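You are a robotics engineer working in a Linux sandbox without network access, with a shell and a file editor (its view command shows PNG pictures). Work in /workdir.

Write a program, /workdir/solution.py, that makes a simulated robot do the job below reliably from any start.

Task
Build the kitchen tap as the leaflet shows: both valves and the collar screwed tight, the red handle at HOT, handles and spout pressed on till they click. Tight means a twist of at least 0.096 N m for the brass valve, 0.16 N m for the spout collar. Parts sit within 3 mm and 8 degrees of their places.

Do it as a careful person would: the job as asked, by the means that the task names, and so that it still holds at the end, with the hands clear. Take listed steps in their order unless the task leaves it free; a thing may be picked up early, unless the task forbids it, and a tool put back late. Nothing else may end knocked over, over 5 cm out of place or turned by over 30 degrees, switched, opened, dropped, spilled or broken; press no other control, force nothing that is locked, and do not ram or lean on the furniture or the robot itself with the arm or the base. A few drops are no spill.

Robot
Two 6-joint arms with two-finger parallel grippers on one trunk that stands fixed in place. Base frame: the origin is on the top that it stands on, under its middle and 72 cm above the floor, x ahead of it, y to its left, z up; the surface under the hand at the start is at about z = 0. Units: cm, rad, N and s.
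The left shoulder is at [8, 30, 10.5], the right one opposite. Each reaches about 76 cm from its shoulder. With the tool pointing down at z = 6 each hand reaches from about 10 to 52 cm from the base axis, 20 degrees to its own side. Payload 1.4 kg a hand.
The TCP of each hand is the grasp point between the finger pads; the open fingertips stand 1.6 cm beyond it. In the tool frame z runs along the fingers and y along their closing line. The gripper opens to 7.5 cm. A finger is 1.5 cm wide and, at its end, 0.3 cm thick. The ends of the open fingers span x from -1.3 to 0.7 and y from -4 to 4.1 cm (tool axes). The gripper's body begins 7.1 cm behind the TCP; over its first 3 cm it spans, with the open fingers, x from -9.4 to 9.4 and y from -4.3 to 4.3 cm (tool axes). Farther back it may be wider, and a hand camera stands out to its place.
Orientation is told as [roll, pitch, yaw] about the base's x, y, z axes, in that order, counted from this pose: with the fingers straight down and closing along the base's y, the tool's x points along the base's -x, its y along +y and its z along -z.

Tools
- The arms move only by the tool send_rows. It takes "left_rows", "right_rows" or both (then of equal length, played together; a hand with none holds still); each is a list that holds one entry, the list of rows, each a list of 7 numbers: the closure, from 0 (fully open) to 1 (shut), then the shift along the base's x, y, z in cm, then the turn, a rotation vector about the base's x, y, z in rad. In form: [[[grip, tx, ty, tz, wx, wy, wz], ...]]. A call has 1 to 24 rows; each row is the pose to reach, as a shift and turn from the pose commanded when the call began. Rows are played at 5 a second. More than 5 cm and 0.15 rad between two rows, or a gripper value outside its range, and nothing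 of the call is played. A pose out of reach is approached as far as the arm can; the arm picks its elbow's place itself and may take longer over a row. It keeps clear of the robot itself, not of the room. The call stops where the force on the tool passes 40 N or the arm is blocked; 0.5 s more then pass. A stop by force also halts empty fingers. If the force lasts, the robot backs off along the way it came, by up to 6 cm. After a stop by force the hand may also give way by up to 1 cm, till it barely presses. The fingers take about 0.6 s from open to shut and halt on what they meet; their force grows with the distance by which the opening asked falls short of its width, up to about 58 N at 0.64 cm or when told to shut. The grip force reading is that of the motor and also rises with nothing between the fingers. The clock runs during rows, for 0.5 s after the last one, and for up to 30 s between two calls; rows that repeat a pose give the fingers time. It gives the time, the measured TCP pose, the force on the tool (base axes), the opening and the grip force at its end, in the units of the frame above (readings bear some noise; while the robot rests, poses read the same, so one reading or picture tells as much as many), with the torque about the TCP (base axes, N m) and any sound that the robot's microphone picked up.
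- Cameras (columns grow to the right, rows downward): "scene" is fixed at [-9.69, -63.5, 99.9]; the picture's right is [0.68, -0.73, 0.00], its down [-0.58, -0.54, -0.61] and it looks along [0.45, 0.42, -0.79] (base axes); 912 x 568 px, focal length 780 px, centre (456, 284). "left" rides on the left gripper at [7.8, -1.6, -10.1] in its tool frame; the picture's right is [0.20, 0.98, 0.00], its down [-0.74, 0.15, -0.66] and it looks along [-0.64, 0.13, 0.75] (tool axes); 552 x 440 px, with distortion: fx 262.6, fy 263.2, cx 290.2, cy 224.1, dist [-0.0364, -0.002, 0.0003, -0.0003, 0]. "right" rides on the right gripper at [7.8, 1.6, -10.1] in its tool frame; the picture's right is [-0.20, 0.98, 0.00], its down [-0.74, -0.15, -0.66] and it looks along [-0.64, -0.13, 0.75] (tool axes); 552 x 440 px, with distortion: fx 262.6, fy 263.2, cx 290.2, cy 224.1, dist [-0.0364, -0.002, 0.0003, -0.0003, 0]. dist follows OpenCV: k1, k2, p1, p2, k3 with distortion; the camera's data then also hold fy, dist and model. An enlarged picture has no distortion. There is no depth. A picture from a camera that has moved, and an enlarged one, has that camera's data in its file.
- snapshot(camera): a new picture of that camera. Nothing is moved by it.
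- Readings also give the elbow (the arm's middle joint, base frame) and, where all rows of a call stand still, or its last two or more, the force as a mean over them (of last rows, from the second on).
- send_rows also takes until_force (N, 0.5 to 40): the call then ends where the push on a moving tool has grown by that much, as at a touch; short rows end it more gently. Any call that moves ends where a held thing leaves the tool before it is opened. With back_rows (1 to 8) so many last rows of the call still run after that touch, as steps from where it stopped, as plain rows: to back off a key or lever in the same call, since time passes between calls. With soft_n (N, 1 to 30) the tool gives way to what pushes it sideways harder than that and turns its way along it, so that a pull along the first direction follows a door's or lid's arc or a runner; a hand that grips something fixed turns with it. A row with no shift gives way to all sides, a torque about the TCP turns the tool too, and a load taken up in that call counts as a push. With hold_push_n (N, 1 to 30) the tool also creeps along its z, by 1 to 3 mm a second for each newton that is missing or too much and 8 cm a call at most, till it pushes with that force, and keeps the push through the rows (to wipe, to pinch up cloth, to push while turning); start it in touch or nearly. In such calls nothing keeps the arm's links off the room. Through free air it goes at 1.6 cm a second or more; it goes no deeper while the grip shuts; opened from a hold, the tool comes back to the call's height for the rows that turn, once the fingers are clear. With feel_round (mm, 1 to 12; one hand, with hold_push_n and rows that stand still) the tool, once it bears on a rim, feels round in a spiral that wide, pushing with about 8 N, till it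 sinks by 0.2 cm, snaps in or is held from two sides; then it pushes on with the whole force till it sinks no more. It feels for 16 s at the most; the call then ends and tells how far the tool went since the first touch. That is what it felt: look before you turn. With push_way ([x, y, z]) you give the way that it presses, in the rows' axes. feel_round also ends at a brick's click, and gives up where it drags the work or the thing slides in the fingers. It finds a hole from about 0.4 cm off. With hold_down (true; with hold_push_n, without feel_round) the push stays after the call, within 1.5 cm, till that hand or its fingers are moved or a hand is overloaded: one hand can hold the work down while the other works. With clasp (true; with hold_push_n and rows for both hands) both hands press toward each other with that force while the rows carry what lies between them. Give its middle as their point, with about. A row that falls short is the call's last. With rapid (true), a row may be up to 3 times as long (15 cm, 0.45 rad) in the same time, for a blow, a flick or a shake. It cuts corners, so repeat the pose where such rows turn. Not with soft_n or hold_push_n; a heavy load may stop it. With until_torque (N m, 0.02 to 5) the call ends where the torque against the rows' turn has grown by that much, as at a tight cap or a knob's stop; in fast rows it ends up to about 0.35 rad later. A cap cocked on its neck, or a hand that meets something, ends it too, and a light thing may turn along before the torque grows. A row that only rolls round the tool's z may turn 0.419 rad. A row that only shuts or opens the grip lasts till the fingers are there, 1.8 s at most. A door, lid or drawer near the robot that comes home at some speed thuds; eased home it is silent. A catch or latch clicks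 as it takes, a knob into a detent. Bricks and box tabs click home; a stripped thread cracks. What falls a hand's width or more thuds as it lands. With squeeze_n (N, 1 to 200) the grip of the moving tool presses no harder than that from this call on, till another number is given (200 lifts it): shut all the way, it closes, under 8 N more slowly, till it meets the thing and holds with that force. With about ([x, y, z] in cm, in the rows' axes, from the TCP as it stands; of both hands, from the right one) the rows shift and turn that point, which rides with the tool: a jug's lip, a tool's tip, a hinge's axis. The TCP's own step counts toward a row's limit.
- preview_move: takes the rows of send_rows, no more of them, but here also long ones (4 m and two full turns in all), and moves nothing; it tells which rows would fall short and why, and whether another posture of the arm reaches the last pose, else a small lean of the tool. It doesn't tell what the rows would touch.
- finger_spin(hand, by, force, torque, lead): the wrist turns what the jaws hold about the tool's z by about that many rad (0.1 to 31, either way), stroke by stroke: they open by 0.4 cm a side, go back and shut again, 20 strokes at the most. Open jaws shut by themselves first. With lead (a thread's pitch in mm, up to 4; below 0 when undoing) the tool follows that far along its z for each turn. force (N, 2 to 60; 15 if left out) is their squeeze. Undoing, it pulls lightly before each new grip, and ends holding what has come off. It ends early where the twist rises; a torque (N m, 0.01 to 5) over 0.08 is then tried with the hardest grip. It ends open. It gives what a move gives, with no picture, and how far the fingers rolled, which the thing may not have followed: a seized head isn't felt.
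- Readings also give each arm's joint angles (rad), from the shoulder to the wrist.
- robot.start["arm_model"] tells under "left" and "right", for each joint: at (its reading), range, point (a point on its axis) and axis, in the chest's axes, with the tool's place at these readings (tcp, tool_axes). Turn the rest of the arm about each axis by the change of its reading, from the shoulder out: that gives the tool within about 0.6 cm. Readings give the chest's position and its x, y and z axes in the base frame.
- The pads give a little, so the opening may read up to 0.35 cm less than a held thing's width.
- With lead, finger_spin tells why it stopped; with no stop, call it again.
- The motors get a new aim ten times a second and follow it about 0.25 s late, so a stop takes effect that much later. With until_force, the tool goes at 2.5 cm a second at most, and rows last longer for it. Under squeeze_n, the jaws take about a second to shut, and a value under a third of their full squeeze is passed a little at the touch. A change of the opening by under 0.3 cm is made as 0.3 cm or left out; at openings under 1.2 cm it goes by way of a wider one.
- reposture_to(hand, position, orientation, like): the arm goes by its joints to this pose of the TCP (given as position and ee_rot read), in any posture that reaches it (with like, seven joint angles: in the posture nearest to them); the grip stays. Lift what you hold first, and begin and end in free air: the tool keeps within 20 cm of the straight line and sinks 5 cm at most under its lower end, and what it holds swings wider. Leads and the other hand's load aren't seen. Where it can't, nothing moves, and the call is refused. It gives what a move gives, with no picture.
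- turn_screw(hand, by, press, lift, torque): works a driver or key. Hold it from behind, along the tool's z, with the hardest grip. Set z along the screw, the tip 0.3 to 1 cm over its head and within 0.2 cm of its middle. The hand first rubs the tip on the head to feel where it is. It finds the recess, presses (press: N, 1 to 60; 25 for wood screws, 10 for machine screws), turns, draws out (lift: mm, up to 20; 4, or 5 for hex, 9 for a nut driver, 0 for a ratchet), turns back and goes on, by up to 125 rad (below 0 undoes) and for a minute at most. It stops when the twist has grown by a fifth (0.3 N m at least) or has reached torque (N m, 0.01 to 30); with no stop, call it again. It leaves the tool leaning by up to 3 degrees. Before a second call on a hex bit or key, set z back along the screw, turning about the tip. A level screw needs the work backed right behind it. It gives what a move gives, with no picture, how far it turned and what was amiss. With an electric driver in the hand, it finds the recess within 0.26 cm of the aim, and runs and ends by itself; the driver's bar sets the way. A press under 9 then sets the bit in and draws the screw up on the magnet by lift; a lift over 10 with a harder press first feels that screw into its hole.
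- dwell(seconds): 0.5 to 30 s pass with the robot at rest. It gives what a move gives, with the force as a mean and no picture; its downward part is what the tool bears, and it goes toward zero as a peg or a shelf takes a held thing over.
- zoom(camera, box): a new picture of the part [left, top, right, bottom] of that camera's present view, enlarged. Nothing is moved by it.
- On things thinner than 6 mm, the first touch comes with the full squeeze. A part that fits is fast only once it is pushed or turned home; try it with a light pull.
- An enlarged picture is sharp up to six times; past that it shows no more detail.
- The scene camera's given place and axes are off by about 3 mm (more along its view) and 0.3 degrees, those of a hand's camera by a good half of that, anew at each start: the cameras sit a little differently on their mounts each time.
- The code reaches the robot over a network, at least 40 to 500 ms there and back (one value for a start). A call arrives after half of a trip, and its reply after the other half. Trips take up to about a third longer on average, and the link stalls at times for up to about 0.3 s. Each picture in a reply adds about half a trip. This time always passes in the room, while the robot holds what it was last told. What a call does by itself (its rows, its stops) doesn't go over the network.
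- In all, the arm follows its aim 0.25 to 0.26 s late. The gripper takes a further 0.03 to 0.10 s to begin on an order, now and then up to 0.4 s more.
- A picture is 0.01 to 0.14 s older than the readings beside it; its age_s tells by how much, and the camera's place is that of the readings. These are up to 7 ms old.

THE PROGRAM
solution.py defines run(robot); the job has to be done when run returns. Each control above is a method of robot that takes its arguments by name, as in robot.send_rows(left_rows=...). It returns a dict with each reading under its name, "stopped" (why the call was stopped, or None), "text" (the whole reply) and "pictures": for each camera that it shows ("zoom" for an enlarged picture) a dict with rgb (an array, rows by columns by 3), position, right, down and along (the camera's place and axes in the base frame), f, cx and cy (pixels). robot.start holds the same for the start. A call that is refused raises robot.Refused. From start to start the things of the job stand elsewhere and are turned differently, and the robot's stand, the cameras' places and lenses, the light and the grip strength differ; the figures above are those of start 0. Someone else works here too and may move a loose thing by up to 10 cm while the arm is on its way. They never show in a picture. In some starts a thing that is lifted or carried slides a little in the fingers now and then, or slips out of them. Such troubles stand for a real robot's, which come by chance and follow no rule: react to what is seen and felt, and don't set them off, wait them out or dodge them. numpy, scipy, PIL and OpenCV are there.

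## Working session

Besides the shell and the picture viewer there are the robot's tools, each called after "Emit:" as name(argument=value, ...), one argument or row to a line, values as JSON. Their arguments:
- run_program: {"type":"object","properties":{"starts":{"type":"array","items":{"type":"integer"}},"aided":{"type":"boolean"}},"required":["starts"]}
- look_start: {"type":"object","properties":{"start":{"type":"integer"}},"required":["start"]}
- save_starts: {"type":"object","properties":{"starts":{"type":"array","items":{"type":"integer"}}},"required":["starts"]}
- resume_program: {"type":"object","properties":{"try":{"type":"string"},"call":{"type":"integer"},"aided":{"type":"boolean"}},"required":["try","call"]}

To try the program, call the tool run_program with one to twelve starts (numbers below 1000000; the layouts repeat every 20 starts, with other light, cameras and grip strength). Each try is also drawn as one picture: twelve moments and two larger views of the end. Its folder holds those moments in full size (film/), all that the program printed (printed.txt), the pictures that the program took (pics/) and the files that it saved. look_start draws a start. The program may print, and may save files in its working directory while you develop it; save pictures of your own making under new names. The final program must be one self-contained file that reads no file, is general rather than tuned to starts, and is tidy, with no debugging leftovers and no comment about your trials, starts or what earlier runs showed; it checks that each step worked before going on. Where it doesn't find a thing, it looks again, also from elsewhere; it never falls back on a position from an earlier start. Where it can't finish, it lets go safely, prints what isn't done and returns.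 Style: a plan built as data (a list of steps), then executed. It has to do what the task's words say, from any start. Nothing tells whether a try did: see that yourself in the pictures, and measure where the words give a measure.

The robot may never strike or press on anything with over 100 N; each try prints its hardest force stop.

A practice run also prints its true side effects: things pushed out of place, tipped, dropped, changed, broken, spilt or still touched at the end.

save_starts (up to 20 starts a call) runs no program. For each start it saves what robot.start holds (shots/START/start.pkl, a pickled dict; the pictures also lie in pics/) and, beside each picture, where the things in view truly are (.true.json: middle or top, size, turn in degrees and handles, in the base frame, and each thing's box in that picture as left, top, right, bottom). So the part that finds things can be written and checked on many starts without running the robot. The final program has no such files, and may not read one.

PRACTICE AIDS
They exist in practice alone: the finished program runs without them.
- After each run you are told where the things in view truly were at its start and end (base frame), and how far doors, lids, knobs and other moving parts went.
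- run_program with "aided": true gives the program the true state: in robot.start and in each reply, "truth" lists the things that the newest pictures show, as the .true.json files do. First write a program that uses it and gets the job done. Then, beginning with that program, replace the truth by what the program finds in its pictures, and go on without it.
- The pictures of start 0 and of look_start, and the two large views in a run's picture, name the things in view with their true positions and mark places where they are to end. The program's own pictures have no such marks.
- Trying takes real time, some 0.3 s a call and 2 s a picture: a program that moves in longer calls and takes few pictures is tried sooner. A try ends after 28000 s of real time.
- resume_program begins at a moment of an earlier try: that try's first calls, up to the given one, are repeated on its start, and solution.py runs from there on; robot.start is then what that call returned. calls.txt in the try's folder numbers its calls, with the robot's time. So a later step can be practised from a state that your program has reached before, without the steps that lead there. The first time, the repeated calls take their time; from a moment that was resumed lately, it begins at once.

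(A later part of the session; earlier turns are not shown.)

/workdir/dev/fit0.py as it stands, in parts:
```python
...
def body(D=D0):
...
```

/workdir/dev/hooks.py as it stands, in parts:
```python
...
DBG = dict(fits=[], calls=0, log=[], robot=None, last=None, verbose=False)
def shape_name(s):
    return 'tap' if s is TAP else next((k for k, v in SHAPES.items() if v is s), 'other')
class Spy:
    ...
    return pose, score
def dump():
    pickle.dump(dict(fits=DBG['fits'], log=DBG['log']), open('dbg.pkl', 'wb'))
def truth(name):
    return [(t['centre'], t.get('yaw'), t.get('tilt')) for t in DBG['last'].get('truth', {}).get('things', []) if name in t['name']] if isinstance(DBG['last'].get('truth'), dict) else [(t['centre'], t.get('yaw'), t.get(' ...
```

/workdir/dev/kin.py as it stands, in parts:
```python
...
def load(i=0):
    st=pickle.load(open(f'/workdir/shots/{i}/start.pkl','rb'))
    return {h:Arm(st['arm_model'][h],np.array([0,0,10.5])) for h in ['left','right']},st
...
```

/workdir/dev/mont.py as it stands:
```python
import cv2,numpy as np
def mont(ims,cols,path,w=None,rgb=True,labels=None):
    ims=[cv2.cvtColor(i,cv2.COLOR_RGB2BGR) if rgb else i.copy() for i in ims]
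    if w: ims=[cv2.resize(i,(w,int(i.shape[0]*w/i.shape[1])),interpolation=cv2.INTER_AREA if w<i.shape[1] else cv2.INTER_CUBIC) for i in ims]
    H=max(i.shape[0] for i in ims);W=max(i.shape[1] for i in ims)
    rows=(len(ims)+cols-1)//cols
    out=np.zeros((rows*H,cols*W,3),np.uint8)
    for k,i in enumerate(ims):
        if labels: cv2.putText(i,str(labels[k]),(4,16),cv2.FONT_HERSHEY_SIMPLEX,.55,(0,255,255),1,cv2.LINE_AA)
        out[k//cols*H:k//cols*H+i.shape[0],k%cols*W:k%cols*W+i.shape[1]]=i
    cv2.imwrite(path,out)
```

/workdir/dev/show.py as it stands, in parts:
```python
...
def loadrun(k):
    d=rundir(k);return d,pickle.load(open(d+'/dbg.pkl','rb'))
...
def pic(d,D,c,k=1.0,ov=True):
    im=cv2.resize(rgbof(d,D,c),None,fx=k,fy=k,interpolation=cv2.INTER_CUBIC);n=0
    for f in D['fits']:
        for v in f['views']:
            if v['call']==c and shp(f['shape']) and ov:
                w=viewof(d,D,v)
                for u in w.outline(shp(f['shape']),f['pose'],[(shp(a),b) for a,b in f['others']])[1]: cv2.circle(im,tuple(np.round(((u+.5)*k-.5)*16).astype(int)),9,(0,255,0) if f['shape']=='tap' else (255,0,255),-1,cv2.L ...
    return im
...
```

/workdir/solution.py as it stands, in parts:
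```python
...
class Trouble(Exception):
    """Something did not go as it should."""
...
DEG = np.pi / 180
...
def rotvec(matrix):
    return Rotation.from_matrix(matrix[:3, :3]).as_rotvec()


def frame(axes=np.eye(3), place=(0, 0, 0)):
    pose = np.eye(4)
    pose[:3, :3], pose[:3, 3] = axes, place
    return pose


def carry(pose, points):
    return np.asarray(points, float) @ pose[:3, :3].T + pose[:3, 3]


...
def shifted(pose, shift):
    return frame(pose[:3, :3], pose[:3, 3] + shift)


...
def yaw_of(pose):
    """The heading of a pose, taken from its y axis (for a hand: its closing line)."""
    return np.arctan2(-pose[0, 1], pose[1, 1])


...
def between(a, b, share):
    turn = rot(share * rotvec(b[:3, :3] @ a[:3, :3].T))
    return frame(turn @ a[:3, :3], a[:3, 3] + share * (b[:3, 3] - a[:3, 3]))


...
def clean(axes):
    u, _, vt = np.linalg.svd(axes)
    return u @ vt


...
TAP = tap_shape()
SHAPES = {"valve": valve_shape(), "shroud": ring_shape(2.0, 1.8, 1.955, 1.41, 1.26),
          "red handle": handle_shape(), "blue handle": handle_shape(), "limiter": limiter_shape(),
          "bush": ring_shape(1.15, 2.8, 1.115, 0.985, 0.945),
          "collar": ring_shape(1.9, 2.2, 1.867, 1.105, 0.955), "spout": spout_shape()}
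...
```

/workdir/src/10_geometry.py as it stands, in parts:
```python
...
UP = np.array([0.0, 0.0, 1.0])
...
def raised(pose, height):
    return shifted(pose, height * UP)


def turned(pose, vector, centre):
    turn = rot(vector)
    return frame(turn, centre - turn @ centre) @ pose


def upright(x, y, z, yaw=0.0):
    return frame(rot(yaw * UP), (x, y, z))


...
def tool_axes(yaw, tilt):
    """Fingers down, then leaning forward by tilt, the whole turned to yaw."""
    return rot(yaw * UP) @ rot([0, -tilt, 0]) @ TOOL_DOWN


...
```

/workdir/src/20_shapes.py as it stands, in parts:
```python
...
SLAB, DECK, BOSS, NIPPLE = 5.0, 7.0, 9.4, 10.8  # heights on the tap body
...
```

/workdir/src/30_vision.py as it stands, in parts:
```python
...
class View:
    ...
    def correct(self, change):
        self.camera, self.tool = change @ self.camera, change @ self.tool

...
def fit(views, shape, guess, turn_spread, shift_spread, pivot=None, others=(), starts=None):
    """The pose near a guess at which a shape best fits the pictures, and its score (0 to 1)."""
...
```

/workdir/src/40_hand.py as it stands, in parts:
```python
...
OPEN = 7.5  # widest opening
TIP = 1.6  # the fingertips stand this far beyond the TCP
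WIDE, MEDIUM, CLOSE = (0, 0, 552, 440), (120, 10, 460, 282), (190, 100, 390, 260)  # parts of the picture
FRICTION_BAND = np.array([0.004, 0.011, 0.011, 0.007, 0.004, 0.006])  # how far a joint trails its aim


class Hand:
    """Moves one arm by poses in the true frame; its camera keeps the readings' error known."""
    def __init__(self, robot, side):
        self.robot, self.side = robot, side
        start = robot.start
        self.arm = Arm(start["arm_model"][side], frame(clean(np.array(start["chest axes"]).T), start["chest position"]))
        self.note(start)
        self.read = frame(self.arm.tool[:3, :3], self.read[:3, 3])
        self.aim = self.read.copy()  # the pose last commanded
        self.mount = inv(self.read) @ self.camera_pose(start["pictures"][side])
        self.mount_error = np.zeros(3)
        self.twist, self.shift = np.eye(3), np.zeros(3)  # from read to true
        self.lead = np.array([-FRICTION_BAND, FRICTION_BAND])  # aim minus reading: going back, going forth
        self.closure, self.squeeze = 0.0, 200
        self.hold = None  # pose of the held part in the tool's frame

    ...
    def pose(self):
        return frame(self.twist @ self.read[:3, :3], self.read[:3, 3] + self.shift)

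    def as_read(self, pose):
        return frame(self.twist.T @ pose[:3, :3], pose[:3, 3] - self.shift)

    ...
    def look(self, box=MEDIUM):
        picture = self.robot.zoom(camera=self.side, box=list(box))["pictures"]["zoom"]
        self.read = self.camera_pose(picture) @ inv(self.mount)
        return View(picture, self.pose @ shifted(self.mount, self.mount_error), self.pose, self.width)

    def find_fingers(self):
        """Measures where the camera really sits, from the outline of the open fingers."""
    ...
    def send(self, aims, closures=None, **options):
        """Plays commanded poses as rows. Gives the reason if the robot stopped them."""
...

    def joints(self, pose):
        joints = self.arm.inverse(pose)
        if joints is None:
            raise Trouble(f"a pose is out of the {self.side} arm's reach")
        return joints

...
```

```bash
cd /workdir && python3 - <<'E'
import re
s=open('src/40_hand.py').read()
a=s.index('    def joints(self, pose):')
s=s[:a]+'''    def rows_to(self, aims, pace=2.5, turn_pace=0.13):
        """Commanded poses along straight lines through the aims."""
        rows, last = [], self.aim
        for aim in aims:
            turn = norm(rotvec(aim[:3, :3] @ last[:3, :3].T))
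            count = int(max(norm(aim[:3, 3] - last[:3, 3]) / pace, turn / turn_pace)) + 1
            rows += [between(last, aim, share) for share in np.arange(1, count + 1) / count]
            last = aim
        return rows

    def play(self, aims, pace=2.5, width=None):
        """Plays a move that nothing should stop."""
        rows = self.rows_to(aims, pace)
        closure = self.closure if width is None else 1 - width / OPEN
        stop = self.send(rows + rows[-1:], [closure] * (len(rows) + 1))
        if stop:
            raise Trouble(f"the {self.side} arm was stopped: {stop}")

    def glide(self, *goals, pace=2.5, width=None):
        """Goes through free air, to within some millimetres."""
        self.play([self.as_read(goal) for goal in goals], pace, width)

    def aim_for(self, goal):
        """What to command for a goal nearby, if the arm goes on trailing its aim as it does now."""
        goal = self.as_read(goal)
        return frame(clean(goal[:3, :3] @ self.read[:3, :3].T @ self.aim[:3, :3]),
                     goal[:3, 3] - self.read[:3, 3] + self.aim[:3, 3])

    def nudge(self, goal, pace=0.6):
        self.play([self.aim_for(goal)], pace)

    def settle(self, goal, point=np.zeros(3), aside=0.06, high=0.15):
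        """Creeps in free air till the point (tool frame) is where the goal puts it."""
        for _ in range(7):
            miss = carry(goal, point) - carry(self.pose, point)
            askew = norm(rotvec(goal[:3, :3] @ self.pose[:3, :3].T)) > 1.2 * DEG
            if norm(miss[:2]) < aside and abs(miss[2]) < high and not askew:
                return True
            self.nudge(goal if askew else shifted(self.pose, miss))
        return False

    def grip(self, squeeze):
        self.squeeze = squeeze
        self.send([self.aim] * 7, [1.0] * 7)

    def spread(self, width):
        self.send([self.aim] * 3, [1 - width / OPEN] * 3)
'''
s=s.replace('''FRICTION_BAND = np.array([0.004, 0.011, 0.011, 0.007, 0.004, 0.006])  # how far a joint trails its aim
''','').replace('''        self.lead = np.array([-FRICTION_BAND, FRICTION_BAND])  # aim minus reading: going back, going forth
''','')
open('src/40_hand.py','w').write(s)
h=open('dev/hooks.py').read()
h=h.replace("def dump():\n    pickle.dump(dict(fits=DBG['fits'], log=DBG['log']), open('dbg.pkl', 'wb'))",
'''def plain(o, memo):
    if isinstance(o, Spy): return ('#robot',)
    if isinstance(o, Shape): return ('#shape', shape_name(o))
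    if isinstance(o, View): return None
    if isinstance(o, dict): return {k: plain(v, memo) for k, v in o.items() if k not in ('pictures', 'truth')}
    if isinstance(o, (list, tuple)): return type(o)(plain(v, memo) for v in o)
    if type(o).__name__ in globals() and hasattr(o, '__dict__') and not callable(o):
        if id(o) in memo: return ('#ref', id(o))
        memo[id(o)] = 1
        return ('#obj', type(o).__name__, id(o), plain(o.__dict__, memo))
    return o
def unplain(o, robot, memo):
    if isinstance(o, tuple) and o and isinstance(o[0], str) and o[0].startswith('#'):
        if o[0] == '#robot': return robot
        if o[0] == '#shape': return TAP if o[1] == 'tap' else SHAPES[o[1]]
        if o[0] == '#ref': return memo[o[1]]
        x = object.__new__(globals()[o[1]]); memo[o[2]] = x; x.__dict__.update(unplain(o[3], robot, memo)); return x
    if isinstance(o, dict): return {k: unplain(v, robot, memo) for k, v in o.items()}
    if isinstance(o, (list, tuple)): return type(o)(unplain(v, robot, memo) for v in o)
    return o
def checkpoint(name, state):
    DBG.setdefault('marks', {})[name] = (DBG['calls'], pickle.dumps(plain(state, {}))); print(f"== mark {name} at call {DBG['calls']}")
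def restored(robot):
    import base64
    if not RESUME: return None
    DBG['calls'] = RESUME[1]; DBG['last'] = robot.start
    return unplain(pickle.loads(base64.b64decode(RESUME[2])), robot, {})
def st(h, tag=''):
    print(f"[{DBG['calls']}] {tag} tcp {h.pose[:3,3]} yaw {yaw_of(h.pose)/DEG:.1f} lag {h.aim[:3,3]-h.read[:3,3]} {rotvec(h.aim[:3,:3]@h.read[:3,:3].T)/DEG} F {h.force} T {h.torque} w {h.width}")
def dump():
    pickle.dump(dict(fits=DBG['fits'], log=DBG['log'], marks=DBG.get('marks', {})), open('dbg.pkl', 'wb'))''')
open('dev/hooks.py','w').write(h)
E
cat > mk.sh <<'E'
#!/bin/bash
# mk.sh [run mark]
cd /workdir
python3 - "$@" <<'P' > tmp/resume.py
import sys,glob,pickle,base64
if len(sys.argv)>1:
    d=sorted(glob.glob(f'runs/{sys.argv[1]}*'))[-1]; c,b=pickle.load(open(d+'/dbg.pkl','rb'))['marks'][sys.argv[2]]
    print('RESUME =',(sys.argv[2],c,base64.b64encode(b).decode())); print('resume',d,'call',c,file=sys.stderr)
else: print('RESUME = None')
P
cat src/*.py tmp/resume.py dev/hooks.py body.py > solution.py; python3 -m py_compile solution.py && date
E
python3 - <<'E'
import json
t=json.load(open('/workdir/shots/5/pics/000_scene.true.json')) 
t=t if isinstance(t,list) else t['things']
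for x in t: print({k:v for k,v in x.items() if k!='box'})
E
```

```text
{'name': 'valve shroud', 'centre': [24.0, -26.8, 2.1], 'size': [4.0, 4.0, 1.8], 'yaw': -90.0, 'tilt': 0, 'foot_top_z': [1.2, 3.0]}
{'name': 'flow limiter', 'centre': [25.0, -13.0, 1.8], 'size': [2.2, 2.2, 1.2], 'yaw': -90.0, 'tilt': 0, 'foot_top_z': [1.2, 2.4]}
{'name': 'spout bush', 'centre': [25.0, -5.5, 2.6], 'size': [2.3, 2.3, 2.8], 'yaw': -90.0, 'tilt': 0, 'foot_top_z': [1.2, 4.0]}
{'name': 'brass valve', 'centre': [35.5, 13.0, 3.9], 'size': [2.4, 2.4, 5.4], 'yaw': -90.0, 'tilt': 0, 'foot_top_z': [1.2, 6.6]}
{'name': 'red tap handle', 'centre': [42.5, 19.7, 2.7], 'size': [4.1, 4.1, 3.0], 'yaw': -90.0, 'tilt': 0, 'foot_top_z': [1.2, 4.3]}
{'name': 'brass valve', 'centre': [42.8, 13.0, 3.9], 'size': [2.4, 2.4, 5.4], 'yaw': -90.0, 'tilt': 0, 'foot_top_z': [1.2, 6.6]}
{'name': 'blue tap handle', 'centre': [38.3, 25.7, 2.7], 'size': [4.1, 4.1, 3.0], 'yaw': -90.0, 'tilt': 0, 'foot_top_z': [1.2, 4.3]}
{'name': 'spout collar', 'centre': [25.0, 2.0, 2.3], 'size': [3.8, 3.8, 2.2], 'yaw': -90.0, 'tilt': 0, 'foot_top_z': [1.2, 3.4]}
{'name': 'swan neck spout', 'centre': [33.2, -27.0, 3.4], 'size': [2.4, 15.3, 21.5], 'yaw': -125.0, 'tilt': 90, 'foot_top_z': [2.2, 4.6]}
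{'name': 'tap leaflet', 'centre': [58.6, -43.6, 13.3], 'size': [42.0, 19.3, 26.5], 'yaw': -93.0, 'tilt': 0, 'foot_top_z': [0.0, 26.5]}
{'name': 'tap body', 'centre': [36.5, -4.0, 6.0], 'size': [25.0, 11.0, 9.6], 'yaw': -90.0, 'tilt': 0, 'foot_top_z': [1.2, 10.8]}
{'name': 'tap kit board', 'centre': [32.5, -4.0, 1.4], 'size': [64.0, 26.5, 2.8], 'yaw': -90.0, 'tilt': 0, 'foot_top_z': [0.0, 2.8]}
{'name': 'vice jaw', 'centre': [41.4, 64.0, 9.3], 'moves': 'slides', 'axis': [1.0, 0.0, 0.0], 'now': -0.2, 'shut_open': [-0.2, 5.5]}
{'name': 'worktop end piece', 'centre': [72.0, 45.0, 19.4], 'size': [30.0, 20.0, 10.8], 'yaw': 0.0, 'tilt': 0, 'foot_top_z': [14.0, 24.8]}
{'name': 'vice handle', 'centre': [29.3, 64.0, 5.7], 'handles': [[26.7, 64.0, 10.5]], 'moves': 'turns', 'axis': [1.0, 0.0, 0.0], 'pivot': [30.0, 64.0, 5.7], 'now': 0.0, 'shut_open': [0.0, 4900.0]}
{'name': 'orange t-shirt', 'centre': [7.7, -59.7, 4.4], 'corners': [[14.0, -52.2, 6.1], [-1.3, -52.6, 0.3], [1.2, -74.5, 0.7], [16.1, -69.8, 0.2]], 'top_z': 14.4, 'own_corners': [[-1.7, -60.5, 0.3], [8.7, -57.9, 0.2], [-0.4, -72.6, 1.2], [0.8, -53.8, 0.1]], 'lies_open': 0.12, 'neck': [18.7, -62.9, 0.5]}
```

```bash
cd /workdir && cat > body.py <<'E'
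TAPPOSE=upright(36.5,-4,0)
def fix(h,views,others=(),t=3*DEG,s=.5):
    pose,score=fit(views,TAP,TAPPOSE,t,s,pivot=h.pose[:3,3],others=others); h.correct(TAPPOSE@inv(pose),views); return score
def run(robot):
    robot=Spy(robot); DBG['verbose']=True
    try: go(robot)
    finally: dump()
def stand(pose,shape):
    m=carry(pose,shape.middle); return upright(*(m-np.array(shape.middle)),yaw_of(pose))
def grasp_pose(part,yaw,tilt,tipz):
    R=tool_axes(yaw,tilt); return frame(R,carry(part,[0,0,tipz])-R@[0,0,TIP])
def go(robot):
    V=SHAPES['valve']
    L=Hand(robot,'left'); print(L.find_fingers(),L.mount_error)
    part=upright(42.8,13,1.2)
    L.glide(raised(grasp_pose(part,-30*DEG,15*DEG,2.7),4.5),width=4.5)
    v=L.look(WIDE); fix(L,[v])
    v=L.look((200,70,400,230)); part,s=fit([v],V,part,1.5*DEG,.5); part=stand(part,V); print(part[:3,3],yaw_of(part)/DEG)
    g=grasp_pose(part,yaw_of(part),15*DEG,2.7)
    L.glide(raised(g,4),raised(g,1.2),pace=1)
    for i in range(3):
        v=L.look(CLOSE); part,s=fit([v],V,part,1.5*DEG,.25); part=stand(part,V); g=grasp_pose(part,yaw_of(part),15*DEG,2.7)
        c=DBG['calls']; ok=L.settle(g,TIP*UP); st(L,f'settle {ok} {DBG["calls"]-c} part {part[:3,3]}')
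    L.grip(25); st(L,'grip')
    v=L.look(CLOSE); part,s=fit([v],V,part,1.5*DEG,.2); L.hold=inv(L.pose)@part; print(part[:3,3],part[:3,2],truth('brass'))
    L.nudge(raised(L.pose,2.2)); L.glide(raised(L.pose,7.5)); st(L,'lift')
    v=L.look(CLOSE); part,s=fit([v],V,L.pose@L.hold,2*DEG,.2); L.hold=inv(L.pose)@part; print(part[:3,3],part[:3,2],truth('brass'))
    goal=upright(36.5,4.5,BOSS+.4,-10*DEG)
    L.glide(raised(goal,1.5)@inv(L.hold))
    for i,hgt in enumerate((.5,0,0)):
        v=L.look(); fix(L,[v],[(V,L.pose@L.hold)],t=(2 if i==0 else 1)*DEG,s=.3)
        part=L.pose@L.hold; print('part',carry(part,[0,0,2.7]),part[:3,2],truth('brass'))
        c=DBG['calls']; ok=L.settle(raised(goal,hgt)@inv(L.hold),L.hold[:3,3]); print('settle',ok,DBG['calls']-c,(L.pose@L.hold)[:3,3])
    for i in range(1,12):
        now=(L.pose@L.hold)[:3,3]
        L.nudge(shifted(L.pose,np.r_[goal[:2,3]-now[:2] if now[2]>BOSS-.2 else [0,0],-.35])); st(L,f'lower {i} {(L.pose@L.hold)[:3,3]}')
        if L.aim[2,3]-L.read[2,3]<-.9: break
    v=L.look(); fix(L,[v],[(V,L.pose@L.hold)],t=1*DEG,s=.3);print((L.pose@L.hold)[:3,3],truth('brass'))
    v=L.look(CLOSE); part,s=fit([v],V,L.pose@L.hold,2*DEG,.2)
    checkpoint('in',dict(L=L,part=part))
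    axis=np.array([36.5,4.5,11])
    for stroke in range(3):
        for i in range(4):
            L.play([turned(L.aim,-15*DEG*UP,axis-L.shift)]); st(L,f'turn {stroke} {i}')
        v=L.look(CLOSE); print(truth('brass'))
        L.spread(3.0); L.play([turned(L.aim,a*DEG*UP,axis-L.shift) for a in (15,30,45,60)]); st(L,'back'); L.grip(25); st(L,'regrip')
E
./mk.sh
```

```text
bash: ./mk.sh: Permission denied
```

Emit:
run_program(
  starts=[5],
  aided=true,
)

```text
start 5: the program ran to its end; ended at 57 s after 52 calls; force stops 0; side effects: faucet valve2 is still touched; picture: runs/008_start5/film.png
truly, at the start (base frame, cm): valve shroud middle [24.0, -26.8, 2.1], turned -90.0 degrees; flow limiter middle [25.0, -13.0, 1.8], turned -90.0 degrees; spout bush middle [25.0, -5.5, 2.6], turned -90.0 degrees; brass valve middle [35.5, 13.0, 3.9], turned -90.0 degrees; red tap handle middle [42.5, 19.7, 2.7], turned -90.0 degrees; brass valve middle [42.8, 13.0, 3.9], turned -90.0 degrees; blue tap handle middle [38.3, 25.7, 2.7], turned -90.0 degrees; spout collar middle [25.0, 2.0, 2.3], turned -90.0 degrees; swan neck spout middle [33.2, -27.0, 3.4], turned -125.0 degrees; tap leaflet middle [58.6, -43.6, 13.3], turned -93.0 degrees; tap body middle [36.5, -4.0, 6.0], turned -90.0 degrees; tap kit board middle [32.5, -4.0, 1.4], turned -90.0 degrees; vice jaw middle [41.4, 64.0, 9.3], slid to -0.2 (shut -0.2, open 5.5); worktop end piece middle [72.0, 45.0, 19.4], turned 0.0 degrees; vice handle middle [29.3, 64.0, 5.7], turned to 0.0 degrees (shut 0.0, open 4900.0); orange t-shirt middle [7.7, -59.7, 4.4], its own corners (two of the hem, then the upper outer ends) [[-1.7, -60.5, 0.3], [8.7, -57.9, 0.2], [-0.4, -72.6, 1.2], [0.8,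 -53.8, 0.1]], the middle of its top edge [18.7, -62.9, 0.5], 12% lying open
truly, at the end (base frame, cm): valve shroud middle [24.0, -26.8, 2.1], turned -90.0 degrees; flow limiter middle [25.0, -13.0, 1.8], turned -90.0 degrees; spout bush middle [25.0, -5.5, 2.6], turned -90.0 degrees; brass valve middle [35.5, 13.0, 3.9], turned -90.0 degrees; red tap handle middle [42.5, 19.7, 2.7], turned -90.0 degrees; brass valve middle [36.5, 4.6, 10.8], turned -73.0 degrees; blue tap handle middle [38.3, 25.7, 2.7], turned -90.0 degrees; spout collar middle [25.0, 2.0, 2.3], turned -90.0 degrees; swan neck spout middle [33.2, -27.0, 3.4], turned -126.0 degrees; tap body middle [36.5, -3.9, 6.0], turned -90.0 degrees; tap kit board middle [32.5, -4.0, 1.4], turned -90.0 degrees; tap leaflet middle [58.6, -43.6, 13.3], turned -93.0 degrees; orange t-shirt middle [7.7, -59.7, 4.4], its own corners (two of the hem, then the upper outer ends) [[-1.7, -60.5, 0.3], [8.7, -57.9, 0.2], [-0.4, -72.6, 1.2], [0.8, -53.8, 0.1]], the middle of its top edge [18.7, -62.9, 0.5], 12% lying open
truly, parts that move: vice jaw slides from -2 (shut) to 55 (open) mm: -2 at the start, -2 to -2 on the way, -2 at the end; vice handle turns from 0 (shut) to 4900 (open) degrees: 0 at the start, 0 to 0 on the way, 0 at the end
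2 -0.12]
part [37.01  4.58  9.83] [ 0. -0.  1.] [([35.5, 13.0, 3.9], -90.0, 0), ([36.5, 4.6, 12.5], -101.0, 7)]
settle True 4 [37.03  4.49  9.83] [[ -2.86 -13.07 -14.08  -3.   -11.92  -1.52]
 [ -0.61   5.85   2.38   1.28   0.12   3.35]]
   fit#10 [37] tap 0.65 d=[-0.05 -0.09  0.01] rot=[-0.01  0.07 -0.04]
part [37.1   4.61  9.84] [-0. -0.  1.] [([35.5, 13.0, 3.9], -90.0, 0), ([36.6, 4.6, 12.4], -101.0, 7)]
settle True 2 [37.    4.5   9.86] [[ -2.86 -13.07 -14.08  -3.   -10.19  -1.52]
 [ -0.61   5.85   2.38   1.28   0.34   3.35]]
   fit#11 [40] valve 0.52 d=[ 0.01 -0.01  0.01] rot=[-0.13  0.01 -0.42]
[41] lower 1 [37.06  4.46  9.44] pose [37.07  4.45 13.62] aim-read [ 0.    0.02 -0.12] dq [-2.  6. -5.  5. -3. -1.] F [-1.1  1.9 -1. ] T [-0.01 -0.01 -0.01] w 1.84
[42] lower 2 [37.15  4.44  9.38] pose [37.15  4.45 13.56] aim-read [-0.18  0.01  0.37] dq [ -2. -13.   4.   0. -11.  -4.] F [ 2.8 -2.3  1.6] T [0.04 0.   0.  ] w 1.84
[43] lower 3 [37.15  4.42  9.34] pose [37.14  4.44 13.52] aim-read [-0.22 -0.05  0.11] dq [  0. -10.  10.  -4. -10.   1.] F [ 2.9 -1.8  2.1] T [0.04 0.04 0.  ] w 1.84
[44] lower 4 [37.23  4.41  8.63] pose [37.23  4.42 12.81] aim-read [-0.27 -0.08 -0.2 ] dq [  1.   3.   2.   5. -10.   4.] F [ 0.9 -0.5 -0.8] T [ 0.05  0.   -0.01] w 1.84
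[45] lower 5 [37.18  4.4   8.55] pose [37.18  4.4  12.73] aim-read [-0.25 -0.02  0.3 ] dq [ -1. -17.  13.  -6. -12.   4.] F [ 3.9 -2.2  0.9] T [ 0.07  0.01 -0.01] w 1.84
[46] lower 6 [36.93  4.46  8.42] pose [36.94  4.48 12.6 ] aim-read [-0.02 -0.11  0.13] dq [-1. -6.  3. -6. -6.  5.] F [ 0.2  0.5 -0.7] T [ 0.08  0.   -0.01] w 1.84
[47] lower 7 [37.18  4.44  8.14] pose [37.16  4.46 12.32] aim-read [-0.1   0.02 -0.62] dq [ 0. 10.  7. -3. -1.  2.] F [-0.6  0.4  1.2] T [ 0.11  0.03 -0.02] w 1.64
[48] lower 8 [37.19  4.42  8.14] pose [37.16  4.45 12.32] aim-read [-0.21 -0.08 -0.91] dq [  0.  13.  15.  -9. -12.  -3.] F [ 3.3 -3.   7.6] T [0.23 0.09 0.01] w 1.64
[49] lower 9 [37.21  4.41  8.12] pose [37.16  4.46 12.3 ] aim-read [-0.21 -0.09 -1.19] dq [  0.  19.  17. -11. -11.  -2.] F [ 3.  -3.1  8.7] T [ 0.19  0.07 -0.01] w 1.64
[50] lower 10 [37.18  4.35  8.09] pose [37.11  4.41 12.27] aim-read [-0.16 -0.04 -1.46] dq [ -1.  25.  19. -13. -11.  -2.] F [-0.4  0.9  6.1] T [0.14 0.02 0.  ] w 1.64
   fit#12 [51] tap 0.64 d=[-0.06 -0.01 -0.09] rot=[0.02 0.13 0.04]
[37.25  4.4   8.16] [([35.5, 13.0, 3.9], -90.0, 0), ([36.5, 4.6, 10.8], -73.0, 0)]
   fit#13 [52] valve 0.41 d=[-0.07  0.03 -0.16] rot=[ 1.29 -0.31  0.58]
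```

```bash
cd /workdir && chmod +x mk.sh && ./mk.sh
```

```text
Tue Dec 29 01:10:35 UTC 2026
```

Emit:
run_program(
  starts=[5],
  aided=true,
)

```text
start 5: the program ran to its end; ended at 77 s after 63 calls; force stops 0; side effects: faucet valve2 is still touched; picture: runs/009_start5/film.png
truly, at the start (base frame, cm): valve shroud middle [24.0, -26.8, 2.1], turned -90.0 degrees; flow limiter middle [25.0, -13.0, 1.8], turned -90.0 degrees; spout bush middle [25.0, -5.5, 2.6], turned -90.0 degrees; brass valve middle [35.5, 13.0, 3.9], turned -90.0 degrees; red tap handle middle [42.5, 19.7, 2.7], turned -90.0 degrees; brass valve middle [42.8, 13.0, 3.9], turned -90.0 degrees; blue tap handle middle [38.3, 25.7, 2.7], turned -90.0 degrees; spout collar middle [25.0, 2.0, 2.3], turned -90.0 degrees; swan neck spout middle [33.2, -27.0, 3.4], turned -125.0 degrees; tap leaflet middle [58.6, -43.6, 13.3], turned -93.0 degrees; tap body middle [36.5, -4.0, 6.0], turned -90.0 degrees; tap kit board middle [32.5, -4.0, 1.4], turned -90.0 degrees; vice jaw middle [41.4, 64.0, 9.3], slid to -0.2 (shut -0.2, open 5.5); worktop end piece middle [72.0, 45.0, 19.4], turned 0.0 degrees; vice handle middle [29.3, 64.0, 5.7], turned to 0.0 degrees (shut 0.0, open 4900.0); orange t-shirt middle [7.7, -59.7, 4.4], its own corners (two of the hem, then the upper outer ends) [[-1.7, -60.5, 0.3], [8.7, -57.9, 0.2], [-0.4, -72.6, 1.2], [0.8, -53.8, 0.1]], the middle of its top edge [18.7, -62.9, 0.5], 12% lying open
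truly, at the end (base frame, cm): valve shroud middle [24.0, -26.8, 2.1], turned -90.0 degrees; flow limiter middle [25.0, -13.0, 1.8], turned -90.0 degrees; spout bush middle [25.0, -5.5, 2.6], turned -90.0 degrees; brass valve middle [35.5, 13.0, 3.9], turned -90.0 degrees; red tap handle middle [42.5, 19.7, 2.7], turned -90.0 degrees; brass valve middle [36.6, 4.5, 10.7], turned 77.0 degrees; blue tap handle middle [38.3, 25.7, 2.7], turned -90.0 degrees; spout collar middle [25.0, 2.0, 2.3], turned -90.0 degrees; swan neck spout middle [33.2, -27.0, 3.4], turned -124.0 degrees; tap body middle [36.5, -4.0, 6.0], turned -90.0 degrees; tap kit board middle [32.5, -4.0, 1.4], turned -90.0 degrees; tap leaflet middle [58.6, -43.6, 13.3], turned -93.0 degrees; orange t-shirt middle [7.7, -59.7, 4.4], its own corners (two of the hem, then the upper outer ends) [[-1.7, -60.5, 0.3], [8.7, -57.9, 0.2], [-0.4, -72.6, 1.2], [0.8, -53.8, 0.1]], the middle of its top edge [18.7, -62.9, 0.5], 12% lying open
truly, parts that move: vice jaw slides from -2 (shut) to 55 (open) mm: -2 at the start, -2 to -2 on the way, -2 at the end; vice handle turns from 0 (shut) to 4900 (open) degrees: 0 at the start, 0 to 0 on the way, 0 at the end
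[36.08  4.77 12.31] yaw -40.4 lag [ 0.15 -0.05 -1.08] [-0.05  0.95 -0.36] F [-0.1 -1.   4.5] T [0.14 0.   0.05] w 1.88
[42] turn 0 2 tcp [36.18  4.84 12.27] yaw -55.3 lag [ 0.11 -0.06 -1.04] [ 0.1   1.19 -0.43] F [-0.9 -0.6  4.8] T [0.12 0.07 0.  ] w 1.88
[43] turn 0 3 tcp [36.26  4.88 12.25] yaw -69.9 lag [ 0.11 -0.06 -1.02] [ 0.26  1.37 -0.84] F [-2.   1.2  3.1] T [ 0.12 -0.05  0.05] w 1.88
[([35.5, 13.0, 3.9], -90.0, 0), ([36.5, 4.5, 10.8], -160.0, 0)]
[46] back tcp [36.43  4.43 11.49] yaw -11.1 lag [-0.28  0.12 -0.26] [0.8  0.88 0.43] F [-1.9  1.6 -1.1] T [-0.01  0.   -0.01] w 2.96
[47] regrip tcp [36.39  4.4  11.49] yaw -10.9 lag [-0.24  0.15 -0.26] [0.75 0.65 0.2 ] F [-1.   1.2 -0.3] T [-0.18 -0.01 -0.03] w 2.28
[48] turn 1 0 tcp [36.43  4.42 11.49] yaw -25.0 lag [-0.25  0.22 -0.26] [ 0.6   0.46 -0.67] F [ 0.8 -1.9  2.8] T [0.04 0.05 0.06] w 2.28
[49] turn 1 1 tcp [36.46  4.44 11.49] yaw -39.9 lag [-0.23  0.28 -0.26] [ 0.57  0.48 -0.83] F [ 1.8 -1.3  3.5] T [0.07 0.06 0.05] w 2.28
[50] turn 1 2 tcp [36.48  4.47 11.48] yaw -55.3 lag [-0.19  0.31 -0.25] [ 0.73  0.55 -0.41] F [ 0.4 -0.8  1.7] T [0.01 0.05 0.04] w 2.28
[51] turn 1 3 tcp [36.46  4.45 11.46] yaw -70.4 lag [-0.09  0.37 -0.23] [ 0.77  0.55 -0.35] F [-2.4  0.   0.4] T [ 0.   -0.03  0.09] w 2.28
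[([35.5, 13.0, 3.9], -90.0, 0), ([36.5, 4.5, 10.8], 137.0, 0)]
[54] back tcp [36.51  4.41 11.49] yaw -10.7 lag [-0.36  0.14 -0.26] [0.65 0.97 0.04] F [ 0.2 -0.6  0. ] T [ 0.03 -0.02  0.  ] w 2.96
[55] regrip tcp [36.48  4.39 11.48] yaw -10.6 lag [-0.33  0.16 -0.25] [ 0.67  0.79 -0.06] F [-0.9  1.1 -0.5] T [-0.1  -0.01  0.01] w 2.28
[56] turn 2 0 tcp [36.5   4.38 11.48] yaw -24.9 lag [-0.32  0.26 -0.25] [ 0.7   0.67 -0.78] F [ 2.9 -1.8  2.8] T [ 0.01  0.1  -0.04] w 2.28
[57] turn 2 1 tcp [36.53  4.4  11.48] yaw -39.9 lag [-0.3   0.32 -0.25] [ 0.76  0.7  -0.83] F [ 1.6 -1.2  1.9] T [0.07 0.05 0.07] w 2.28
[58] turn 2 2 tcp [36.52  4.4  11.47] yaw -55.4 lag [-0.23  0.38 -0.24] [ 0.97  0.71 -0.35] F [-0.9  0.5 -0.3] T [ 0.01 -0.04  0.04] w 2.28
[59] turn 2 3 tcp [36.49  4.39 11.46] yaw -70.4 lag [-0.12  0.43 -0.23] [ 0.9   0.71 -0.32] F [-0.7 -0.5  0.8] T [-0.01  0.    0.07] w 2.28
[([35.5, 13.0, 3.9], -90.0, 0), ([36.6, 4.5, 10.7], 77.0, 0)]
[62] back tcp [36.57  4.33 11.49] yaw -10.9 lag [-0.42  0.22 -0.26] [1.05 1.   0.15] F [-2.   1.8 -0.9] T [-0.02 -0.06 -0.04] w 2.96
[63] regrip tcp [36.49  4.39 11.47] yaw -10.9 lag [-0.34  0.16 -0.24] [0.69 0.9  0.17] F [-1.3  1.7  0.9] T [-0.05 -0.07 -0.03] w 2.28
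```

```bash
cd /workdir && cat runs/009*/printed.txt | sed 's/(\[35.5, 13.0, 3.9\], -90.0, 0), //'
```

```text
   fit#0 [1] other 0.66 d=[ 0.04 -0.24  0.04] rot=[ 0.01 -0.64 -0.08]
True [0.06 0.24 0.04]
   fit#1 [3] tap 0.58 d=[ 0.24 -0.1  -0.56] rot=[1.88 0.28 1.08]
   fit#2 [4] valve 0.57 d=[ 0.33 -0.11  0.05] rot=[ 0.06 -1.28 -1.67]
[43.13 12.89  1.25] -1.6705049737545734
   fit#3 [6] valve 0.57 d=[-0.15 -0.04  0.07] rot=[ 0.31 -1.75  0.46]
[7] settle True 1 part [42.98 12.86  1.31] tcp [42.57 12.88  5.52] yaw -1.7 lag [-0.08 -0.04 -0.5 ] [0.44 0.33 0.  ] F [ 0.  -0.4  0.4] T [-0.03  0.07 -0.01] w 4.48
   fit#4 [8] valve 0.58 d=[-0.04 -0.05 -0.02] rot=[ 0.45 -1.72  0.28]
[9] settle True 1 part [42.94 12.81  1.29] tcp [42.55 12.83  5.51] yaw -1.7 lag [-0.1  -0.07 -0.44] [0.44 0.33 0.  ] F [-0.3  0.5  0.5] T [ 0.02  0.06 -0.02] w 4.48
   fit#5 [10] valve 0.58 d=[-0.01 -0.02  0.01] rot=[ 0.48 -1.78  0.03]
[10] settle True 0 part [42.93 12.79  1.3 ] tcp [42.51 12.83  5.49] yaw -1.7 lag [-0.06 -0.06 -0.43] [0.45 0.29 0.06] F [-0.3  0.5  0.5] T [ 0.02  0.06 -0.02] w 4.48
[11] grip tcp [42.51 12.78  5.47] yaw -1.8 lag [-0.06 -0.02 -0.4 ] [0.33 0.22 0.09] F [-0.8  0.9  0.9] T [-0.09 -0.05 -0.01] w 1.88
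   fit#6 [12] valve 0.60 d=[ 0.01 -0.02  0.  ] rot=[ 0.62 -1.43 -0.39]
[43.02 12.8   1.3 ] [-0.03 -0.01  1.  ] [([42.8, 13.0, 3.9], -90.0, 0)]
[14] lift tcp [42.4  12.82 14.75] yaw -1.8 lag [ 0.08 -0.05 -0.12] [-0.  0.  0.] F [-1.6  1.7 -1.9] T [-0.04 -0.02  0.01] w 1.88
   fit#7 [15] valve 0.61 d=[-0.01 -0.01  0.01] rot=[-0.19 -0.46 -0.15]
[42.9  12.88 10.58] [-0.03 -0.01  1.  ] [([42.7, 13.0, 13.2], -90.0, 0)]
   fit#8 [17] tap 0.66 d=[ 0.11 -0.2   0.39] rot=[-1.18 -1.97 -2.51]
part [36.22  4.8  13.47] [ 0.04 -0.02  1.  ] [([36.4, 4.8, 13.4], -99.0, 3)]
settle True 4 [36.48  4.51 10.33]
   fit#9 [22] tap 0.65 d=[0.09 0.01 0.  ] rot=[0.02 0.04 0.13]
part [36.42  4.52 13.  ] [ 0.01 -0.01  1.  ] [([36.6, 4.5, 13.0], -101.0, 1)]
settle True 2 [36.51  4.48  9.66]
   fit#10 [25] tap 0.65 d=[ 0.05  0.02 -0.01] rot=[0.1  0.08 0.08]
part [36.49  4.48 12.32] [ 0.01 -0.01  1.  ] [([36.7, 4.5, 12.3], -101.0, 1)]
settle True 2 [36.46  4.51  9.71]
[28] lower 1 [36.56  4.47  9.7 ] tcp [36.17  4.53 13.84] yaw -10.2 lag [0.03 0.01 0.45] [-0.69 -0.57 -0.29] F [ 1.9 -1.3  0.7] T [0.03 0.05 0.05] w 1.88
[29] lower 2 [36.42  4.55  9.34] tcp [36.06  4.6  13.48] yaw -10.2 lag [ 0.08 -0.02  0.46] [-0.82 -0.95 -0.3 ] F [ 2.9 -2.3  0.3] T [0.06 0.04 0.01] w 1.88
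[30] lower 3 [36.4   4.52  8.99] tcp [36.04  4.57 13.13] yaw -10.2 lag [ 0.17 -0.04  0.46] [-0.82 -0.95 -0.3 ] F [ 2.4 -1.5  1.3] T [0.   0.04 0.01] w 1.88
[31] lower 4 [36.39  4.56  8.56] tcp [36.03  4.6  12.71] yaw -10.2 lag [ 0.18 -0.07  0.53] [-0.95 -1.04 -0.33] F [ 1.8 -1.5  0. ] T [0.01 0.   0.04] w 1.88
[32] lower 5 [36.4   4.49  8.21] tcp [36.04  4.54 12.36] yaw -10.3 lag [ 0.17 -0.01  0.53] [-0.85 -1.06 -0.24] F [ 1.9 -1.3 -1. ] T [0.06 0.02 0.01] w 1.88
[33] lower 6 [36.42  4.5   8.2 ] tcp [36.05  4.56 12.34] yaw -10.2 lag [ 0.16 -0.03  0.2 ] [-0.74 -0.85 -0.29] F [ 2.2 -2.3  1.9] T [0.17 0.07 0.02] w 1.88
[34] lower 7 [36.43  4.46  8.18] tcp [36.03  4.54 12.32] yaw -10.3 lag [ 0.18 -0.01 -0.13] [-0.49 -0.43 -0.25] F [ 2.2 -2.4  2.5] T [0.16 0.09 0.02] w 1.88
[35] lower 8 [36.44  4.49  8.14] tcp [36.02  4.59 12.28] yaw -10.2 lag [ 0.19 -0.06 -0.44] [-0.2  -0.14 -0.3 ] F [ 0.5 -1.4  3.9] T [0.18 0.03 0.04] w 1.88
[36] lower 9 [36.45  4.46  8.13] tcp [36.01  4.58 12.27] yaw -10.3 lag [ 0.2  -0.05 -0.78] [ 0.07  0.09 -0.24] F [ 1.6 -2.   6.5] T [0.1  0.07 0.02] w 1.88
[37] lower 10 [36.48  4.46  8.12] tcp [36.02  4.59 12.25] yaw -10.2 lag [ 0.19 -0.06 -1.11] [ 0.23  0.3  -0.27] F [ 1.  -1.   6.7] T [0.15 0.05 0.05] w 1.88
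   fit#11 [38] tap 0.63 d=[ 0.1  -0.01 -0.1 ] rot=[ 0.13 -0.12  0.2 ]
[36.43  4.47  8.16] [([36.5, 4.5, 10.8], -100.0, 0)]
   fit#12 [39] valve 0.56 d=[ 0.05 -0.01  0.05] rot=[ 0.58 -5.76  1.01]
== mark in at call 39
[40] turn 0 0 tcp [36.03  4.69 12.32] yaw -25.3 lag [ 0.15 -0.05 -1.09] [ 0.08  0.53 -0.41] F [ 1.  -1.   6.5] T [0.16 0.03 0.04] w 1.88
[41] turn 0 1 tcp [36.08  4.77 12.31] yaw -40.4 lag [ 0.15 -0.05 -1.08] [-0.05  0.95 -0.36] F [-0.1 -1.   4.5] T [0.14 0.   0.05] w 1.88
[42] turn 0 2 tcp [36.18  4.84 12.27] yaw -55.3 lag [ 0.11 -0.06 -1.04] [ 0.1   1.19 -0.43] F [-0.9 -0.6  4.8] T [0.12 0.07 0.  ] w 1.88
[43] turn 0 3 tcp [36.26  4.88 12.25] yaw -69.9 lag [ 0.11 -0.06 -1.02] [ 0.26  1.37 -0.84] F [-2.   1.2  3.1] T [ 0.12 -0.05  0.05] w 1.88
[([36.5, 4.5, 10.8], -160.0, 0)]
[46] back tcp [36.43  4.43 11.49] yaw -11.1 lag [-0.28  0.12 -0.26] [0.8  0.88 0.43] F [-1.9  1.6 -1.1] T [-0.01  0.   -0.01] w 2.96
[47] regrip tcp [36.39  4.4  11.49] yaw -10.9 lag [-0.24  0.15 -0.26] [0.75 0.65 0.2 ] F [-1.   1.2 -0.3] T [-0.18 -0.01 -0.03] w 2.28
[48] turn 1 0 tcp [36.43  4.42 11.49] yaw -25.0 lag [-0.25  0.22 -0.26] [ 0.6   0.46 -0.67] F [ 0.8 -1.9  2.8] T [0.04 0.05 0.06] w 2.28
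[49] turn 1 1 tcp [36.46  4.44 11.49] yaw -39.9 lag [-0.23  0.28 -0.26] [ 0.57  0.48 -0.83] F [ 1.8 -1.3  3.5] T [0.07 0.06 0.05] w 2.28
[50] turn 1 2 tcp [36.48  4.47 11.48] yaw -55.3 lag [-0.19  0.31 -0.25] [ 0.73  0.55 -0.41] F [ 0.4 -0.8  1.7] T [0.01 0.05 0.04] w 2.28
[51] turn 1 3 tcp [36.46  4.45 11.46] yaw -70.4 lag [-0.09  0.37 -0.23] [ 0.77  0.55 -0.35] F [-2.4  0.   0.4] T [ 0.   -0.03  0.09] w 2.28
[([36.5, 4.5, 10.8], 137.0, 0)]
[54] back tcp [36.51  4.41 11.49] yaw -10.7 lag [-0.36  0.14 -0.26] [0.65 0.97 0.04] F [ 0.2 -0.6  0. ] T [ 0.03 -0.02  0.  ] w 2.96
[55] regrip tcp [36.48  4.39 11.48] yaw -10.6 lag [-0.33  0.16 -0.25] [ 0.67  0.79 -0.06] F [-0.9  1.1 -0.5] T [-0.1  -0.01  0.01] w 2.28
[56] turn 2 0 tcp [36.5   4.38 11.48] yaw -24.9 lag [-0.32  0.26 -0.25] [ 0.7   0.67 -0.78] F [ 2.9 -1.8  2.8] T [ 0.01  0.1  -0.04] w 2.28
[57] turn 2 1 tcp [36.53  4.4  11.48] yaw -39.9 lag [-0.3   0.32 -0.25] [ 0.76  0.7  -0.83] F [ 1.6 -1.2  1.9] T [0.07 0.05 0.07] w 2.28
[58] turn 2 2 tcp [36.52  4.4  11.47] yaw -55.4 lag [-0.23  0.38 -0.24] [ 0.97  0.71 -0.35] F [-0.9  0.5 -0.3] T [ 0.01 -0.04  0.04] w 2.28
[59] turn 2 3 tcp [36.49  4.39 11.46] yaw -70.4 lag [-0.12  0.43 -0.23] [ 0.9   0.71 -0.32] F [-0.7 -0.5  0.8] T [-0.01  0.    0.07] w 2.28
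[([36.6, 4.5, 10.7], 77.0, 0)]
[62] back tcp [36.57  4.33 11.49] yaw -10.9 lag [-0.42  0.22 -0.26] [1.05 1.   0.15] F [-2.   1.8 -0.9] T [-0.02 -0.06 -0.04] w 2.96
[63] regrip tcp [36.49  4.39 11.47] yaw -10.9 lag [-0.34  0.16 -0.24] [0.69 0.9  0.17] F [-1.3  1.7  0.9] T [-0.05 -0.07 -0.03] w 2.28
```

```bash
cd /workdir && cat > tmp/v.py <<'E'
import sys; sys.path.insert(0,'/workdir/dev')
from show import *
d,D=loadrun('009')
ims=[]
for c in (10,12,39):
    for ov in (False,True):
        ims.append(pic(d,D,c,2,ov)[200:760,330:830])
mont(ims[::2]+ims[1::2],3,'/workdir/tmp/a.png')
E
python3 tmp/v.py
```

```text
(no output)
```

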